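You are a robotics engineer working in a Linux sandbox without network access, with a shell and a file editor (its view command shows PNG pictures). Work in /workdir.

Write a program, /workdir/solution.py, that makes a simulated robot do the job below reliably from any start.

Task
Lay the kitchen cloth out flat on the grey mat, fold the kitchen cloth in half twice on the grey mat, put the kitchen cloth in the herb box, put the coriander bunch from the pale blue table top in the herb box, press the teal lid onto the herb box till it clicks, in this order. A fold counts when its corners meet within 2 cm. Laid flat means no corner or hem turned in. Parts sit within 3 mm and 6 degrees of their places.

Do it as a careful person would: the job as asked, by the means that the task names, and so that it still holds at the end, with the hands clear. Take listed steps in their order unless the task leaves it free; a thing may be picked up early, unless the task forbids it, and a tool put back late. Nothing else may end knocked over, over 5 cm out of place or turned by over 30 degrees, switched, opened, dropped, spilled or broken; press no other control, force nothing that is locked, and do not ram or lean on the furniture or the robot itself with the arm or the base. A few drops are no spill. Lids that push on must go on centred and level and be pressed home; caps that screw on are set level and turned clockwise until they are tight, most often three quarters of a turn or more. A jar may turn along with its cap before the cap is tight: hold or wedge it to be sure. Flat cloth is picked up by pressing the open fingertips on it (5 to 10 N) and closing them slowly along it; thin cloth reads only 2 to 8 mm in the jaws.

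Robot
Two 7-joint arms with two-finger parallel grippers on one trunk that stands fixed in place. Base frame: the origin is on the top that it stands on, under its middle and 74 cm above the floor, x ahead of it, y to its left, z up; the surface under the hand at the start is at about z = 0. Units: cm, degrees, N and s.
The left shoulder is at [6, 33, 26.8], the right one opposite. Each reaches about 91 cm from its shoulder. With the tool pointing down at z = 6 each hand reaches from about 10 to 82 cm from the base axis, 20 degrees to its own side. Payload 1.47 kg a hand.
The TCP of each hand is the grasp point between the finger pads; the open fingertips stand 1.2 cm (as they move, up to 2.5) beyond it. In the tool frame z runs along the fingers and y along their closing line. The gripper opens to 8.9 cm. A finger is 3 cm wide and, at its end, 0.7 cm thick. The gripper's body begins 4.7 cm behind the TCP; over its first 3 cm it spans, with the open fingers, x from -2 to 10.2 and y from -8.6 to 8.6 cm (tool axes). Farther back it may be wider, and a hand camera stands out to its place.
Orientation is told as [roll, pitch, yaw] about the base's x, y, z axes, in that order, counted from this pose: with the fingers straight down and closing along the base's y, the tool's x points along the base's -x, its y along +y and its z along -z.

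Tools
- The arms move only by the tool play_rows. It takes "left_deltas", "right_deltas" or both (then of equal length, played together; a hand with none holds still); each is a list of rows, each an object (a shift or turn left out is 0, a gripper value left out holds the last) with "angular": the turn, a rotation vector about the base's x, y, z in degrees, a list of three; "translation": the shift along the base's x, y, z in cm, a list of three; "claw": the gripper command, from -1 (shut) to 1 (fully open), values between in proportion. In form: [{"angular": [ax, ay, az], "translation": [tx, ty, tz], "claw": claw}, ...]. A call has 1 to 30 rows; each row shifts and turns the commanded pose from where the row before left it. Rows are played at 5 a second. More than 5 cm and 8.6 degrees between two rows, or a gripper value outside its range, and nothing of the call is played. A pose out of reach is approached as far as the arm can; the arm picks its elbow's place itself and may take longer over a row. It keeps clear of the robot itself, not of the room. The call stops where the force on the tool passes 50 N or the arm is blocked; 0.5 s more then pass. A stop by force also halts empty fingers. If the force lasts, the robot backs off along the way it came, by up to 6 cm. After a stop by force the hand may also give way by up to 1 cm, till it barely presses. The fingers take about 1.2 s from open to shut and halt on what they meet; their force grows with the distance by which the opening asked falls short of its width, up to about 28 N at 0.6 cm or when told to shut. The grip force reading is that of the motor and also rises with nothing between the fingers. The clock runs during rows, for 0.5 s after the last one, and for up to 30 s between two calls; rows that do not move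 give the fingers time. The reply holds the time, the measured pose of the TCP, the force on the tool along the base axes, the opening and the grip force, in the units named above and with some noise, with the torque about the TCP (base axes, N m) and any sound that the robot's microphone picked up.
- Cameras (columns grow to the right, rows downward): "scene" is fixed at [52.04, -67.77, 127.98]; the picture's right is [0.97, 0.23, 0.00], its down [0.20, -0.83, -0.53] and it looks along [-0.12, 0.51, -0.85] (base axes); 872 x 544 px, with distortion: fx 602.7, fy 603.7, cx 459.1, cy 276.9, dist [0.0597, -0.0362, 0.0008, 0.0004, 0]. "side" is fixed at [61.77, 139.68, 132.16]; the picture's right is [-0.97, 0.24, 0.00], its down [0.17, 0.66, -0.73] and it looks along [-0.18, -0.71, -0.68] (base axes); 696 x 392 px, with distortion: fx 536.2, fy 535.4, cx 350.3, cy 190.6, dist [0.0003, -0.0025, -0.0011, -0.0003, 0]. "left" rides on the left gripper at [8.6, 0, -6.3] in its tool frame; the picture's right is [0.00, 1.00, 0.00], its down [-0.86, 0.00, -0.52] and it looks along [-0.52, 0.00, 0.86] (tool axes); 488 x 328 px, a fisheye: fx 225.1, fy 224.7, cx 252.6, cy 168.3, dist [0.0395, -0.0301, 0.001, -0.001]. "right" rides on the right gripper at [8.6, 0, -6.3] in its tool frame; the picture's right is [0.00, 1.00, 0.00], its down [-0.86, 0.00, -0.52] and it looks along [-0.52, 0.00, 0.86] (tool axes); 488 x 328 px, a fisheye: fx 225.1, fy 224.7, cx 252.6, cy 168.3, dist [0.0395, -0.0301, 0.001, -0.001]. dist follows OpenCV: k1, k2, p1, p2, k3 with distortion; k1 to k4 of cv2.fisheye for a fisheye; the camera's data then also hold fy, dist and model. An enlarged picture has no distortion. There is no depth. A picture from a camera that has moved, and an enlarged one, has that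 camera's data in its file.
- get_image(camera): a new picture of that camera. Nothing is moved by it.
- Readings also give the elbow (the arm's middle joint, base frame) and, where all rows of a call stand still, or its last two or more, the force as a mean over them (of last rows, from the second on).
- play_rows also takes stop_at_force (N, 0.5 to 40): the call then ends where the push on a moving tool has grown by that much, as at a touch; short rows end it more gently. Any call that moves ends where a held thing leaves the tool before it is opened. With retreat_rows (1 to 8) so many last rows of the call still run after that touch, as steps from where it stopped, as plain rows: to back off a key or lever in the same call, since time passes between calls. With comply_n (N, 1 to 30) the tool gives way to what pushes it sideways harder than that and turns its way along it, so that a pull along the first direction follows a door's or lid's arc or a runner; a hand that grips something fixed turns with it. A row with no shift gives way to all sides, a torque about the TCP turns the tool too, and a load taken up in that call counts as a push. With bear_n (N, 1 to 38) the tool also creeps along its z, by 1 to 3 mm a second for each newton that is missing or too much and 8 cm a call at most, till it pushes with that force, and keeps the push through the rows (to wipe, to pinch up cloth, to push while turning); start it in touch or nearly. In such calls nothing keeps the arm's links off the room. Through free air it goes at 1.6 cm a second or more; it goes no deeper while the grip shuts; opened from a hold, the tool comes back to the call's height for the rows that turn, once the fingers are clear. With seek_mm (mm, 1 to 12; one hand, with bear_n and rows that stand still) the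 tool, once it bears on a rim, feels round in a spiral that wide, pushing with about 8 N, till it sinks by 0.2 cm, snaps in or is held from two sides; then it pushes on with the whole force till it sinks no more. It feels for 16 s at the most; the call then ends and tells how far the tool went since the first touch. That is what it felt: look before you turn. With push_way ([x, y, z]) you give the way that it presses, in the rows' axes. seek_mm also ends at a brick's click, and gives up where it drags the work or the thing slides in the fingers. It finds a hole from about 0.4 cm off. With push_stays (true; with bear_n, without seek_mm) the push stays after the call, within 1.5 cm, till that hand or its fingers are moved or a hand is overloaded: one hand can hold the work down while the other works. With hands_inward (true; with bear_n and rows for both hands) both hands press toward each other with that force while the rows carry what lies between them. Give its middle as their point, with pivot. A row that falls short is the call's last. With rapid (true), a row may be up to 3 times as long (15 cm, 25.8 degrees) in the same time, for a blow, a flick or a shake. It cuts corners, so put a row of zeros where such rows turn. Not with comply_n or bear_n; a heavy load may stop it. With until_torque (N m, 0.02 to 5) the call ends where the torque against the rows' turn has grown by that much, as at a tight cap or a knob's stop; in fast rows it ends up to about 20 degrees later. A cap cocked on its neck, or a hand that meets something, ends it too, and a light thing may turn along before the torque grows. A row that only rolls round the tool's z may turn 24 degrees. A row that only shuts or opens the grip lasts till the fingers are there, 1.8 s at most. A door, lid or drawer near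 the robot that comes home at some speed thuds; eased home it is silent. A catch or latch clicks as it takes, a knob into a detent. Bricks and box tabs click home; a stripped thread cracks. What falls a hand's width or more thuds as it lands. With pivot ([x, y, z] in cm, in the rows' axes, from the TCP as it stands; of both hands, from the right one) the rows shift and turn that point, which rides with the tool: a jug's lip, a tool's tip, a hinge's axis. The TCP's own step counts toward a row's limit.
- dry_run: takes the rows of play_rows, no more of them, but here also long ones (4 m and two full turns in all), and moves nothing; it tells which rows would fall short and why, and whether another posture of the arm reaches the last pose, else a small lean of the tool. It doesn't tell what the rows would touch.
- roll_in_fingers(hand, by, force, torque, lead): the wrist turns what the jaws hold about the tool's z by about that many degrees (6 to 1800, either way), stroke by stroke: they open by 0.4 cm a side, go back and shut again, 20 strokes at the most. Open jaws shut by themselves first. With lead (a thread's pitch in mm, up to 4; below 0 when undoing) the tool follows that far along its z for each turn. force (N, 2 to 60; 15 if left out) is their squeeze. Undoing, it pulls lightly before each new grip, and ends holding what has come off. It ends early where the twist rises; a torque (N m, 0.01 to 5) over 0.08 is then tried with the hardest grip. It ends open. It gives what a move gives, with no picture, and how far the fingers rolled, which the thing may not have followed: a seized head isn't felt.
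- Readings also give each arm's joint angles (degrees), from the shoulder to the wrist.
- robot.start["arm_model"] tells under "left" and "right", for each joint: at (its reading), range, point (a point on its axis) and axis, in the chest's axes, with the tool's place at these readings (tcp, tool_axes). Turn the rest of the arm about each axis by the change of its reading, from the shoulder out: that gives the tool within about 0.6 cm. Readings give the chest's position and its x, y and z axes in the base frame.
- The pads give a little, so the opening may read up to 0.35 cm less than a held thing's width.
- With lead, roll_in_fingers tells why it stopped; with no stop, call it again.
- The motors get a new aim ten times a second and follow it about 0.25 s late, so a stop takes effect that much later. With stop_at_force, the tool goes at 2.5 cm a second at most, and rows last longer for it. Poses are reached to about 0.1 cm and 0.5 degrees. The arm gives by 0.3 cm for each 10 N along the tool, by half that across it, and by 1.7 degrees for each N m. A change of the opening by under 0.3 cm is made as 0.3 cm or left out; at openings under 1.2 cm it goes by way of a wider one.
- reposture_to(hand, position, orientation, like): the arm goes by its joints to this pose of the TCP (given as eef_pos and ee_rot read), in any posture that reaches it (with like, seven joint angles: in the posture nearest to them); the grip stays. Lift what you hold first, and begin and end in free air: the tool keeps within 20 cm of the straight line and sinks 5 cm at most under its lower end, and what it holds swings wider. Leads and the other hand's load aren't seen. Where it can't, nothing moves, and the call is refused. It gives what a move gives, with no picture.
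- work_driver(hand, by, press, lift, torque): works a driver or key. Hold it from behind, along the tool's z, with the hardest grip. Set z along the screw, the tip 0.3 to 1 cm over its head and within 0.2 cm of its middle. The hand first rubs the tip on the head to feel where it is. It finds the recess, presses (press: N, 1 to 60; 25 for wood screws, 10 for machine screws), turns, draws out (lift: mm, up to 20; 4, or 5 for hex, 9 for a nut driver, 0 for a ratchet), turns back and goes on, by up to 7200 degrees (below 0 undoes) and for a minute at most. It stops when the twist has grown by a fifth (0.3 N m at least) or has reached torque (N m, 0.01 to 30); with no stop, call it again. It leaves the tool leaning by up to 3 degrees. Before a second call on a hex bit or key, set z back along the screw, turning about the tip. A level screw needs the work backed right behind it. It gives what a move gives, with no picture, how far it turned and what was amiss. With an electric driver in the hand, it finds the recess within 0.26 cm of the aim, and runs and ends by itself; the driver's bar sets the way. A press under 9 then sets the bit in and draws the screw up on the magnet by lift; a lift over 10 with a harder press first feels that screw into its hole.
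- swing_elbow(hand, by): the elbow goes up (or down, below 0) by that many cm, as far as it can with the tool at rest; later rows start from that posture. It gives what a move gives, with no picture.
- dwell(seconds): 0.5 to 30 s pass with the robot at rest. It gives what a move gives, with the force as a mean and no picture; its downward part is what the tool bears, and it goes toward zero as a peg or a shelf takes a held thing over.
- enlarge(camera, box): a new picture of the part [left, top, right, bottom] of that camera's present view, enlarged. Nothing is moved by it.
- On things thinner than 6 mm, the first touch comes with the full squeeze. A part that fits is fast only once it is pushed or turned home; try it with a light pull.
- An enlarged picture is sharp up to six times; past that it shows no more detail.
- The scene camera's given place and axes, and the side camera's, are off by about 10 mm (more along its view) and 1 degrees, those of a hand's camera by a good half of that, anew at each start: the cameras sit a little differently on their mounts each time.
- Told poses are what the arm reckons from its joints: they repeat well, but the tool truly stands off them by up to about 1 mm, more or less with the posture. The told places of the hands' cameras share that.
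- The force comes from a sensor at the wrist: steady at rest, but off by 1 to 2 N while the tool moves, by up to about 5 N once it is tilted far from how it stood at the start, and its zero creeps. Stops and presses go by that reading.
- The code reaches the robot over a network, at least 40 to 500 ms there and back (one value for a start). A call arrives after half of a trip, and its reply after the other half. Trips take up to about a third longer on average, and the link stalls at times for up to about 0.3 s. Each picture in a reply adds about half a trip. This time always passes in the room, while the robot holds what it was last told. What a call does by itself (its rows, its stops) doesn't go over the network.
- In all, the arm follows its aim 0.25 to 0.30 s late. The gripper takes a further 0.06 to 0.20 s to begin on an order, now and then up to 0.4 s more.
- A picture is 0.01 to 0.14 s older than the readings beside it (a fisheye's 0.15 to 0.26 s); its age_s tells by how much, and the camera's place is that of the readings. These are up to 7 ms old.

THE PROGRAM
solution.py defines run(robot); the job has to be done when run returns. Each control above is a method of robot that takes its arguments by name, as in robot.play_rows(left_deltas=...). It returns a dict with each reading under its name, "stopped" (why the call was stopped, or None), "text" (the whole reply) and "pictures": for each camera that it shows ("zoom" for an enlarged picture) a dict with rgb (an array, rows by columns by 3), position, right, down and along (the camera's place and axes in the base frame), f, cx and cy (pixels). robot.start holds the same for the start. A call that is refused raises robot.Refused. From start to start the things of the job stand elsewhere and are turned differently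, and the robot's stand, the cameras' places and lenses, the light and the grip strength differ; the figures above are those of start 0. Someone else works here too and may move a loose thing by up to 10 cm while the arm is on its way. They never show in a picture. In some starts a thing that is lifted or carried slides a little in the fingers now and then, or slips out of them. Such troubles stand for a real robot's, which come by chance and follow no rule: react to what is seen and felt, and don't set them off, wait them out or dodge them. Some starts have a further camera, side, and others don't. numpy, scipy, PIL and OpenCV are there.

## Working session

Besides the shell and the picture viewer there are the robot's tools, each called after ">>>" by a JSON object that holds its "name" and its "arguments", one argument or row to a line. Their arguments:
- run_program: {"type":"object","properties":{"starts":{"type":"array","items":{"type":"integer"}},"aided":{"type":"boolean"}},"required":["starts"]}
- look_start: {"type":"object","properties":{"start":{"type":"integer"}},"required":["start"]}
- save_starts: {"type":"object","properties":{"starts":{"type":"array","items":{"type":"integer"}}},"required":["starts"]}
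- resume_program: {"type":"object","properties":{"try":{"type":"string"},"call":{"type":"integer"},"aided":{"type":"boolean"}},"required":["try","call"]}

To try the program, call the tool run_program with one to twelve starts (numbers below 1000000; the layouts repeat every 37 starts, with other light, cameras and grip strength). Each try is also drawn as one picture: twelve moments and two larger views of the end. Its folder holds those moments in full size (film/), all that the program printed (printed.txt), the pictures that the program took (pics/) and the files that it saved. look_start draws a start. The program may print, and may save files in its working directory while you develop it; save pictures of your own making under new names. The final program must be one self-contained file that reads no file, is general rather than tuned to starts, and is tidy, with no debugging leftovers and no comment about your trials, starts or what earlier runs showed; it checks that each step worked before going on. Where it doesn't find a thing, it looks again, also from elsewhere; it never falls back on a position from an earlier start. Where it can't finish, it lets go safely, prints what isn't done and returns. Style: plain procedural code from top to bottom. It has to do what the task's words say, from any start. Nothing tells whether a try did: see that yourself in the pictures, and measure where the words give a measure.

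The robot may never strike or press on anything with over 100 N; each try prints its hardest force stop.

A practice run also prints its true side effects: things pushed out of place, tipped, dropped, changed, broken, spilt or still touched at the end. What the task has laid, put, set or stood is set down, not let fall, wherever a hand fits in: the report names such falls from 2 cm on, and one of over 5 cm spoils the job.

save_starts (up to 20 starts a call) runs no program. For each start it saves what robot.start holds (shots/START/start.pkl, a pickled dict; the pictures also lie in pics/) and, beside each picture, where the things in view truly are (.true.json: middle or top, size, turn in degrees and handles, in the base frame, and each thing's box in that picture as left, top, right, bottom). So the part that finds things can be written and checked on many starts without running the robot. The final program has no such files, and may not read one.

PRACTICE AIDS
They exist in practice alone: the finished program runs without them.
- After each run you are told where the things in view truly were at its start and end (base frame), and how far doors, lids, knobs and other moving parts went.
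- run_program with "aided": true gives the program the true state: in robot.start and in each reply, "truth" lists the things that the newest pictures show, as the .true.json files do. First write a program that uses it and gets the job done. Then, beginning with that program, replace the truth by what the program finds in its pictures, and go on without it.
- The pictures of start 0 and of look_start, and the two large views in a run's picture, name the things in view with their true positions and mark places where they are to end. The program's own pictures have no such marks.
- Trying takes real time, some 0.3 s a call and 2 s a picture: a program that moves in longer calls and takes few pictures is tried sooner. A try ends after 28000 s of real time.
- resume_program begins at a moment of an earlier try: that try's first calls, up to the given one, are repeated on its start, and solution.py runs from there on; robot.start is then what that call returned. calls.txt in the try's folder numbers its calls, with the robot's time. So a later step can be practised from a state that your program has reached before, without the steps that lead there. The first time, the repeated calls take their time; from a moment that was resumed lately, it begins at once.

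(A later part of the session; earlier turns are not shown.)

```bash
cd /workdir/dev; wc -l *.py; cat core.py
```

```text
    35 air0.py
    21 apex.py
    45 batch.py
    20 build.py
   565 cloth.py
   486 cloth_v2.py
   525 cloth_v3.py
   528 cloth_v4.py
   541 cloth_v5.py
   456 core.py
    72 dbg.py
    54 drive.py
    20 e_fold.py
    41 e_tuck.py
    64 exp.py
    14 feas.py
    15 fold2log.py
    47 folds.py
    39 folds_v1.py
    20 full.py
    21 hang.py
    34 kin.py
     4 last.py
    74 lib0.py
     7 ls.py
    46 main.py
    10 mont.py
    17 notip.py
   295 old_cloth.py
   422 old_core.py
    17 pick.py
    12 quad.py
    13 shapes.py
    22 show.py
    94 sight.py
    53 study.py
    24 tb.py
   242 things.py
    24 tipeval.py
    27 tipsdbg.py
    25 tipshow.py
    17 tri.py
    10 tri2.py
    19 vtest.py
    44 x0.py
    28 x1.py
    13 zoomc.py
  5222 total
import cv2
import numpy as np
from scipy import ndimage, optimize
from scipy.spatial.transform import Rotation

HANDS = ("left", "right")
DOWN = np.diag([-1.0, 1.0, -1.0])
WRIST = 24.7
FULL_WIDTH = 8.9
HAND_BALLS = np.array([[0, 0, 0.5, 2.8], [0, 3, -6, 4.0], [0, -3, -6, 4.0], [8.6, 0, -6.3, 2.8], [-0.5, 0, -12, 5.5],
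                       [0, 0, -19, 5.0], [0, 0, -25, 5.5]])
STILL = {"translation": [0.0, 0.0, 0.0]}
now = {"claw": dict.fromkeys(HANDS, 1.0)}


class Trouble(Exception):
    pass


class Clash(Trouble):
    pass


def unit(v):
    v = np.asarray(v, float)
    return v / max(np.linalg.norm(v), 1e-9)


def heading(v):
    return np.degrees(np.arctan2(v[1], v[0]))


def towards(angle):
    return np.array([np.cos(np.radians(angle)), np.sin(np.radians(angle))])


def wrap(angle, period=360.0):
    return (angle + period / 2) % period - period / 2


def axes_of(pose):
    lean = Rotation.from_rotvec([pose[5], -pose[4], 0], degrees=True)
    return (lean * Rotation.from_euler("z", pose[3], degrees=True)).as_matrix() @ DOWN


def shoulder(hand):
    return np.add(now["model"][hand]["point"][0], now["reading"]["chest position"])


def bearing(hand, xy):
    return heading(np.asarray(xy[:2]) - shoulder(hand)[:2])


def yaw_and_lean(turn):
    fingers = turn.apply([0, 0, -1.0])
    lean = unit(fingers[:2]) * np.degrees(np.arccos(np.clip(-fingers[2], -1, 1)))
    upright = Rotation.from_rotvec([lean[1], -lean[0], 0], degrees=True).inv() * turn
    return heading(upright.apply([1.0, 0, 0])), lean


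def pose_of(hand):
    reading = now["reading"]
    place = np.array(reading[hand + "_eef_pos"], float)
    yaw, lean = yaw_and_lean(Rotation.from_euler("xyz", reading[hand + "_ee_rot"], degrees=True))
    wrist = reading[hand + "_joint angles"][6] * np.sign(now["model"][hand]["axis"][6][2])
    guess = bearing(hand, place) + wrist - 180
    return np.r_[place, guess + wrap(yaw - guess), lean]


def span(hand, pose):
    fingers = axes_of(pose)[:, 2]
    arm = pose[:3] - WRIST * fingers - shoulder(hand)
    return np.linalg.norm(arm - 7.6 * unit(arm - fingers * (arm @ fingers)))


def aim(hand, xy, z, yaw, lean=(0, 0), period=360.0):
    middle = bearing(hand, xy) - 180
    pose = np.r_[xy[0], xy[1], z, middle + wrap(yaw - middle, period), lean]
    outward = towards(bearing(hand, xy))
    for _ in range(45):
        length = span(hand, pose)
        if 20 < length < 61:
            break
        pose[4:] += outward if length >= 61 else -outward
    return pose


def arm_balls(hand, pose):
    """Balls (x, y, z, radius) that cover the hand and the forearm, with the elbow up."""
    axes, base = axes_of(pose), shoulder(hand)
    arm = pose[:3] - WRIST * axes[:, 2] - base
    wrist = arm - 7.6 * unit(arm - axes[:, 2] * (arm @ axes[:, 2]))
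    length = np.linalg.norm(wrist)
    along = np.clip((length ** 2 + 29.8 ** 2 - 35.1 ** 2) / (2 * length), -29.8, 29.8)
    elbow = unit(wrist) * along + unit([0, 0, 1] - unit(wrist) * unit(wrist)[2]) * np.sqrt(29.8 ** 2 - along ** 2)
    forearm = np.c_[base + np.linspace(wrist, elbow, 5), np.full(5, 5.7)]
    return np.vstack([np.c_[pose[:3] + HAND_BALLS[:, :3] @ axes.T, HAND_BALLS[:, 3]], forearm])


def gap_between(first, second):
    return np.min(np.linalg.norm(first[:, None, :3] - second[None, :, :3], axis=2) - first[:, 3:] - second[:, 3])


def clearance(left_poses, right_poses):
    return min(gap_between(arm_balls("left", left), arm_balls("right", right))
               for left, right in zip(left_poses, right_poses))


def strain(hand, pose):
    """How awkward a pose is: 0 for an easy one, 1 and more for one to avoid."""
    twist = max(0, abs(pose[3] - bearing(hand, pose) + 180) - 100) / 35
    return twist ** 2 + np.abs(axes_of(pose)[2, :2]) @ [1.5, 5]


def raised(pose, z):
    return np.r_[pose[:2], z, pose[3:]]


def claw_for(width):
    return float(np.clip(2 * width / FULL_WIDTH - 1, -1, 1))


def play(rows, **options):
    count = len(next(iter(rows.values())))
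    for first in range(0, count, 30):
        part = {hand + "_deltas": steps[first:first + 30] for hand, steps in rows.items()}
        now["reading"] = now["robot"].play_rows(**part, **options)
        now["claw"].update({hand: row["claw"] for hand, steps in rows.items() for row in steps if "claw" in row})
        if now["reading"]["stopped"]:
            break
    return now["reading"]["stopped"]


def move(paths, speed=24.0, widths=None, **options):
    """Take the hands through their lists of poses in step."""
    count = max(map(len, paths.values()))
    paths = {hand: np.vstack([pose_of(hand), *path, *[path[-1]] * (count - len(path))]) for hand, path in paths.items()}
    legs = np.array([np.diff(path, axis=0) for path in paths.values()])
    turn = np.abs(legs[:, :, 3]) + np.linalg.norm(legs[:, :, 4:], axis=2)
    cost = np.maximum(np.linalg.norm(legs[:, :, :3], axis=2) * 5 / speed, turn / 8.3).max(axis=0)
    marks = np.r_[0, np.cumsum(cost + 1e-6)]
    ticks = np.linspace(0, marks[-1], int(np.ceil(marks[-1])) + 1)
    poses = {hand: np.stack([np.interp(ticks, marks, column) for column in path.T], axis=1)
             for hand, path in paths.items()}
    both = [poses.get(hand, [pose_of(hand)] * len(ticks)) for hand in HANDS]
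    if clearance(*both) < min(0, clearance(both[0][:1], both[1][:1])) - 0.5:
        raise Clash("the arms are in each other's way")
    rows = {hand: [] for hand in paths}
    for hand in paths:
        for before, after in zip(poses[hand], poses[hand][1:]):
            turn = Rotation.from_matrix(axes_of(after) @ axes_of(before).T).as_rotvec(degrees=True)
            row = {"translation": (after[:3] - before[:3]).tolist(), "angular": turn.tolist()}
            if widths and hand in widths:
                row["claw"] = claw_for(widths[hand])
            rows[hand].append(row)
    stopped = play(rows, **options)
    if stopped and "left the tool" in stopped and count == 1:
        move({hand: path[-1:] for hand, path in paths.items()}, speed, widths, **options)
    elif stopped and not options:
        raise Trouble(stopped)


def travel(goals, height=14.0, width=None):
    """Go up to a safe height, across, and down to the goal of each hand."""
    paths = {}
    for hand, goal in goals.items():
        here = pose_of(hand)
        start = here if here[2] > height else aim(hand, here, height, here[3], here[4:])
        end = goal if goal[2] > height else aim(hand, goal, height, goal[3], goal[4:])
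        paths[hand] = [start, *way_round(hand, start, end), goal]
    widths = None if width is None else dict.fromkeys(goals, width)
    for first in (paths, *({hand: path} for hand, path in paths.items())):
        try:
            move(first, widths=widths)
        except Clash:
            continue
        for hand in paths.keys() - first.keys():
            move({hand: paths[hand]}, widths=widths)
        return
    raise Clash("the arms are in each other's way")


def way_round(hand, start, end):
    """Poses from start to end that keep their distance from the hand's own shoulder."""
    base = shoulder(hand)[:2]
    least = min(24.0, *(np.linalg.norm(pose[:2] - base) for pose in (start, end)))
    poses = np.linspace(start, end, 7)[1:]
    for pose in poses:
        pose[:2] = base + unit(pose[:2] - base) * max(least, np.linalg.norm(pose[:2] - base))
    return poses


def set_jaws(hands, width):
    play({hand: [{"claw": claw_for(width)}] for hand in hands})


def rest(seconds):
    now["reading"] = now["robot"].dwell(seconds=seconds)


def backed(pose, distance):
    return np.r_[pose[:3] - distance * axes_of(pose)[:, 2], pose[3:]]


def width_of(hand):
    return now["reading"][hand + "_width"]


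def force_on(hand):
    return np.array(now["reading"][hand + "_wrist_force"])


def joints_for(hand, pose):
    model = now["model"][hand]
    side = np.sign(model["axis"][0][2])
    angle = bearing(hand, pose)
    return [side * angle, 0, 0, 100, 0, 90, side * (angle - pose[3] - 180)]


def settle_posture(hand, pose):
    angles = Rotation.from_matrix(axes_of(pose) @ DOWN).as_euler("xyz", degrees=True)
    now["reading"] = now["robot"].reposture_to(hand=hand, position=pose[:3].tolist(), orientation=angles.tolist(),
                                               like=[float(a) for a in joints_for(hand, pose)])


def project(picture, points):
    rays = np.asarray(points, float) - picture["position"]
    x, y, z = (rays @ picture[axis] for axis in ("right", "down", "along"))
    if picture.get("model") == "fisheye":
        radius = np.maximum(np.hypot(x, y), 1e-9)
        angle = np.arctan2(radius, z)
        scale = angle * np.polyval([*picture["dist"][3::-1], 1], angle ** 2) / radius
        scale = np.where(angle < 1.15, scale, 1e3)
        u, v = x * scale, y * scale
    else:
        z = np.maximum(z, 1e-3)
        u, v = x / z, y / z
        if picture.get("model") == "radial":
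            k1, k2, p1, p2, k3 = picture["dist"]
            r2 = np.minimum(u * u + v * v, 2)
            gain = np.polyval([k3, k2, k1, 1], r2)
            u, v = u * gain + 2 * p1 * u * v + p2 * (r2 + 2 * u * u), v * gain + p1 * (r2 + 2 * v * v) + 2 * p2 * u * v
    return np.stack([picture["f"] * u + picture["cx"], picture.get("fy", picture["f"]) * v + picture["cy"]], axis=-1)


def snap(camera):
    return now["robot"].get_image(camera=camera)["pictures"][camera]


CAMERA_IN_TOOL = np.array([8.6, 0.0, -6.3])
MAT_SIZE = (39.0, 35.0)
MAT_Z = 0.3


def corrected(picture, error=None):
    error = now["camera_error"][picture["hand"]] if error is None else error
    axes = np.stack([picture["right"], picture["down"], picture["along"]], axis=1)
    turned = axes @ Rotation.from_rotvec(error[3:], degrees=True).as_matrix()
    return dict(picture, position=picture["position"] + axes @ error[:3],
                right=turned[:, 0], down=turned[:, 1], along=turned[:, 2])


def sample(picture, points):
    """Colours at world points, and which of those points the picture shows."""
    pixels = project(picture, points).astype(np.float32)
    u, v = pixels[..., 0], pixels[..., 1]
    height, width = picture["rgb"].shape[:2]
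    colours = cv2.remap(picture["rgb"].astype(np.float32), u, v, cv2.INTER_LINEAR, borderMode=cv2.BORDER_REPLICATE)
    rays = np.asarray(points, float) - picture["position"]
    side, low, deep = (rays @ picture[axis] for axis in ("right", "down", "along"))
    fingers = (low > 0.17 * deep) & (np.abs(side) > 0.35 * deep) | (low > 0.62 * deep)
    return colours, (u > 1) & (u < width - 2) & (v > 1) & (v < height - 2) & ~fingers


def plane_view(picture, centre, half, step, origin, axes):
    """The picture laid out on a square of a plane; rows run along the plane's first axis and columns along its second."""
    ticks = np.arange(-half, half + step / 2, step)
    xy = np.stack(np.meshgrid(centre[0] + ticks, centre[1] + ticks, indexing="ij"), axis=-1)
    colours, seen = sample(picture, origin + xy @ axes)
    return {"rgb": colours, "seen": seen, "xy": xy, "step": step, "picture": picture}


def top_view(picture, centre, half, z, step):
    return plane_view(picture, centre, half, step, np.array([0, 0, z]), np.eye(3)[:2])


def tones(rgb):
    """Log brightness, red over blue, and red over green."""
    logs = np.log(rgb + 8.0)
    return logs.mean(axis=-1), logs[..., 0] - logs[..., 2], logs[..., 0] - logs[..., 1]


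def frame_of(angle):
    return np.array([towards(angle), towards(angle + 90)])


def side_points(size, margin, spacing):
    """Points along the sides of a centred rectangle, their outward normals and the numbers of their sides."""
    points, normals, sides = [], [], []
    for side, normal in enumerate(np.array([[1.0, 0], [0, 1], [-1, 0], [0, -1]])):
        reach = size[1 - side % 2] / 2 - margin
        for along in np.arange(-reach, reach + 1e-6, spacing):
            points.append(normal * size[side % 2] / 2 + along * np.abs(normal[::-1]))
            normals.append(normal)
            sides.append(side)
    return np.array(points), np.array(normals), np.array(sides)


def match_rectangle(view, field, size, gap):
    """Centre, turn and score of the rectangles across whose sides the field falls most evenly: one for each turn, best first."""
    step, found = view["step"], []
    points, normals, sides = side_points(size, 1.5, 1.5)
    pad = int(np.hypot(*size) / 2 / step + gap / step + 2)
    padded = np.pad(np.where(view["seen"], field, np.nan), pad, constant_values=np.nan).astype(np.float32)
    count = field.shape[0]
    for angle in range(0, 180, 3):
        totals = np.zeros((4, count, count), np.float32)
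        inner = np.round((points - gap * normals) @ frame_of(angle) / step).astype(int) + pad
        outer = np.round((points + gap * normals) @ frame_of(angle) / step).astype(int) + pad
        for (a, b), (c, d), side in zip(inner, outer, sides):
            drop = padded[a:a + count, b:b + count] - padded[c:c + count, d:d + count]
            totals[side] += np.nan_to_num(np.clip(drop, -1, 1)) / np.sum(sides == side)
        score = (totals.mean(axis=0) + totals.min(axis=0)) / 2
        index = np.unravel_index(np.argmax(score), score.shape)
        found.append((view["xy"][index], float(angle), float(score[index])))
    return sorted(found, key=lambda entry: -entry[2])


def edge_points(picture, field_of, centre, angle, size, z, reach, least):
    """World points at which the field falls most steeply across the sides of a rectangle, with their sides."""
    points, normals, sides = side_points(size, 2.5, 0.5)
    offsets = np.arange(-reach, reach + 0.01, 0.05)
    lines = centre + (points[:, None] + offsets[None, :, None] * normals[:, None]) @ frame_of(angle)
    colours, seen = sample(picture, np.dstack([lines, np.full(lines.shape[:2], z)]))
    field = ndimage.gaussian_filter1d(field_of(colours), 1.0, axis=0)
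    fall = -ndimage.gaussian_filter1d(field, 4.0, axis=1, order=1) * 10
    peak = fall.argmax(axis=1)
    rows = np.arange(len(peak))
    good = seen.all(axis=1) & (fall[rows, peak] > least) & (peak > 2) & (peak < len(offsets) - 3)
    return np.c_[lines[rows, peak], np.full(len(rows), z)][good], sides[good]


def side_misfit(points, sides, centre, angle, size):
    local = (points[:, :2] - centre) @ frame_of(angle).T
    return local[np.arange(len(sides)), sides % 2] * np.where(sides < 2, 1, -1) - np.asarray(size)[sides % 2] / 2


def softened(misfit, slack):
    """Misfits with the large ones played down, for a fit that stray points do not pull off."""
    return np.sign(misfit) * slack * np.sqrt(np.log1p((misfit / slack) ** 2))


def to_plane(picture, rays, z):
    """Where rays, given in the camera's own axes, meet the plane at height z."""
    ways = rays @ np.stack([picture["right"], picture["down"], picture["along"]])
    return picture["position"] + ways * ((z - picture["position"][2]) / ways[:, 2:])


def rays_to(picture, points):
    return (points - picture["position"]) @ np.stack([picture["right"], picture["down"], picture["along"]], axis=1)


def mat_field(rgb):
    """High on the dark grey of the mat and low on the pale blue around it."""
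    light, warm, _ = tones(rgb)
    return (np.clip(warm, -0.5, 0.4) - light) / 0.25


def spot_mat(picture):
    view = top_view(picture, picture["position"], 60, MAT_Z, 0.8)
    field = cv2.GaussianBlur(mat_field(view["rgb"]), (0, 0), 0.6)
    return match_rectangle(view, field, MAT_SIZE, 1.3)[0]


def calibrate(pictures, centre, angle):
    """Fit the mat's rectangle and the mounting errors of both hand cameras to the mat's edges in several views."""
    spread = np.tile([0.4, 0.4, 0.4, 0.5, 0.5, 0.5], 2)
    values = np.r_[centre, angle, MAT_SIZE, np.zeros(12)]

    def camera(picture, values):
        return corrected(picture, values[5:].reshape(2, 6)[HANDS.index(picture["hand"])])

    def misfit(values, edges, slack):
        off = np.concatenate([side_misfit(to_plane(camera(picture, values), rays, MAT_Z), sides, values[:2], values[2],
                                          values[3:5]) for picture, rays, sides in edges])
        return np.r_[softened(off, slack), 0.3 * values[5:] / spread, values[3:5] - MAT_SIZE]

    for reach, slack in ((3.0, 0.5), (1.4, 0.15), (0.8, 0.08)):
        edges = []
        for picture in pictures:
            view = camera(picture, values)
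            points, sides = edge_points(view, mat_field, values[:2], values[2], values[3:5], MAT_Z, reach, 0.3)
            edges.append((picture, rays_to(view, points), sides))
        fit = optimize.least_squares(misfit, values, args=(edges, slack), x_scale="jac")
        values = fit.x
    now["camera_error"] = dict(zip(HANDS, values[5:].reshape(2, 6)))
    return {"centre": values[:2], "angle": values[2], "size": values[3:5], "misfit": np.median(np.abs(fit.fun))}


def view_pose(hand, xy, height, yaw=180.0, lean=15.0):
    """A pose of the hand, as near as the arm gets, with its camera at this height over the place."""
    tilt = -lean * towards(yaw)
    offset = axes_of(np.r_[0, 0, 0, yaw, tilt]) @ CAMERA_IN_TOOL
    place = np.asarray(xy[:2]) - offset[:2]
    radius = np.linalg.norm(place - shoulder(hand)[:2])
    place = place + towards(bearing(hand, place)) * (np.clip(radius, 21, 68) - radius)
    return aim(hand, place, height - offset[2], yaw, tilt)


def shoot(hand, centre=None, half=None, z=0.0):
    """A picture from the hand's camera: all of its view, or enlarged on a square of the table."""
    if half is None:
        return dict(snap(hand), hand=hand)
    pose = pose_of(hand)
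    axes = axes_of(pose)
    lens = dict(now["lenses"][hand], position=pose[:3] + axes @ CAMERA_IN_TOOL, right=axes[:, 1],
                down=axes @ [-0.856, 0, -0.516], along=axes @ [-0.516, 0, 0.856])
    ring = [[*(np.asarray(centre[:2]) + 1.05 * half * towards(angle)), z] for angle in range(0, 360, 15)]
    pixels = np.clip(project(lens, ring), 0, lens["rgb"].shape[1::-1])
    box = [int(v) for v in (*pixels.min(axis=0), *pixels.max(axis=0))]
    return dict(now["robot"].enlarge(camera=hand, box=box)["pictures"]["zoom"], hand=hand)


def park_pose(hand, work=None):
    """A place for the idle hand, high beside the mat and clear of where the other one works."""
    middle = now["mat"]["centre"][1]
    work = middle if work is None else work[1]
    return aim(hand, [36, max(middle + 36, 42) if hand == "left" else min(middle - 36, work - 36, -10)], 33, -180)


def other(hand):
    return HANDS[1 - HANDS.index(hand)]


def look(hand, centre, half=None, z=MAT_Z, height=38.0, yaw=180.0):
    """Park the other hand, bring this one over the place and take a picture of it."""
    travel({other(hand): park_pose(other(hand), centre), hand: view_pose(hand, centre, height, yaw)}, width=FULL_WIDTH)
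    return shoot(hand, centre, half, z)


def survey():
    """Bring both arms into a posture with the elbows up, find the mat and true up the hand cameras on its edges."""
    pictures = []
    for hand, y in (("left", 42), ("right", -10)):
        settle_posture(hand, aim(hand, [40, y], 45, -180, (20, 0)))
    for hand in HANDS:
        pictures.append(shoot(hand))
    centre, angle, score = max(map(spot_mat, pictures), key=lambda found: found[2])
    now["mat"] = {"centre": centre}
    views = []
    for hand in HANDS:
        middle = bearing(hand, centre) - 180
        for turn, height in ((-100, 36), (0, 38), (100, 32)):
            views.append(look(hand, centre, 28, height=height, yaw=middle + turn))
    now["mat"] = calibrate(pictures + views, centre, angle)
    return pictures
```

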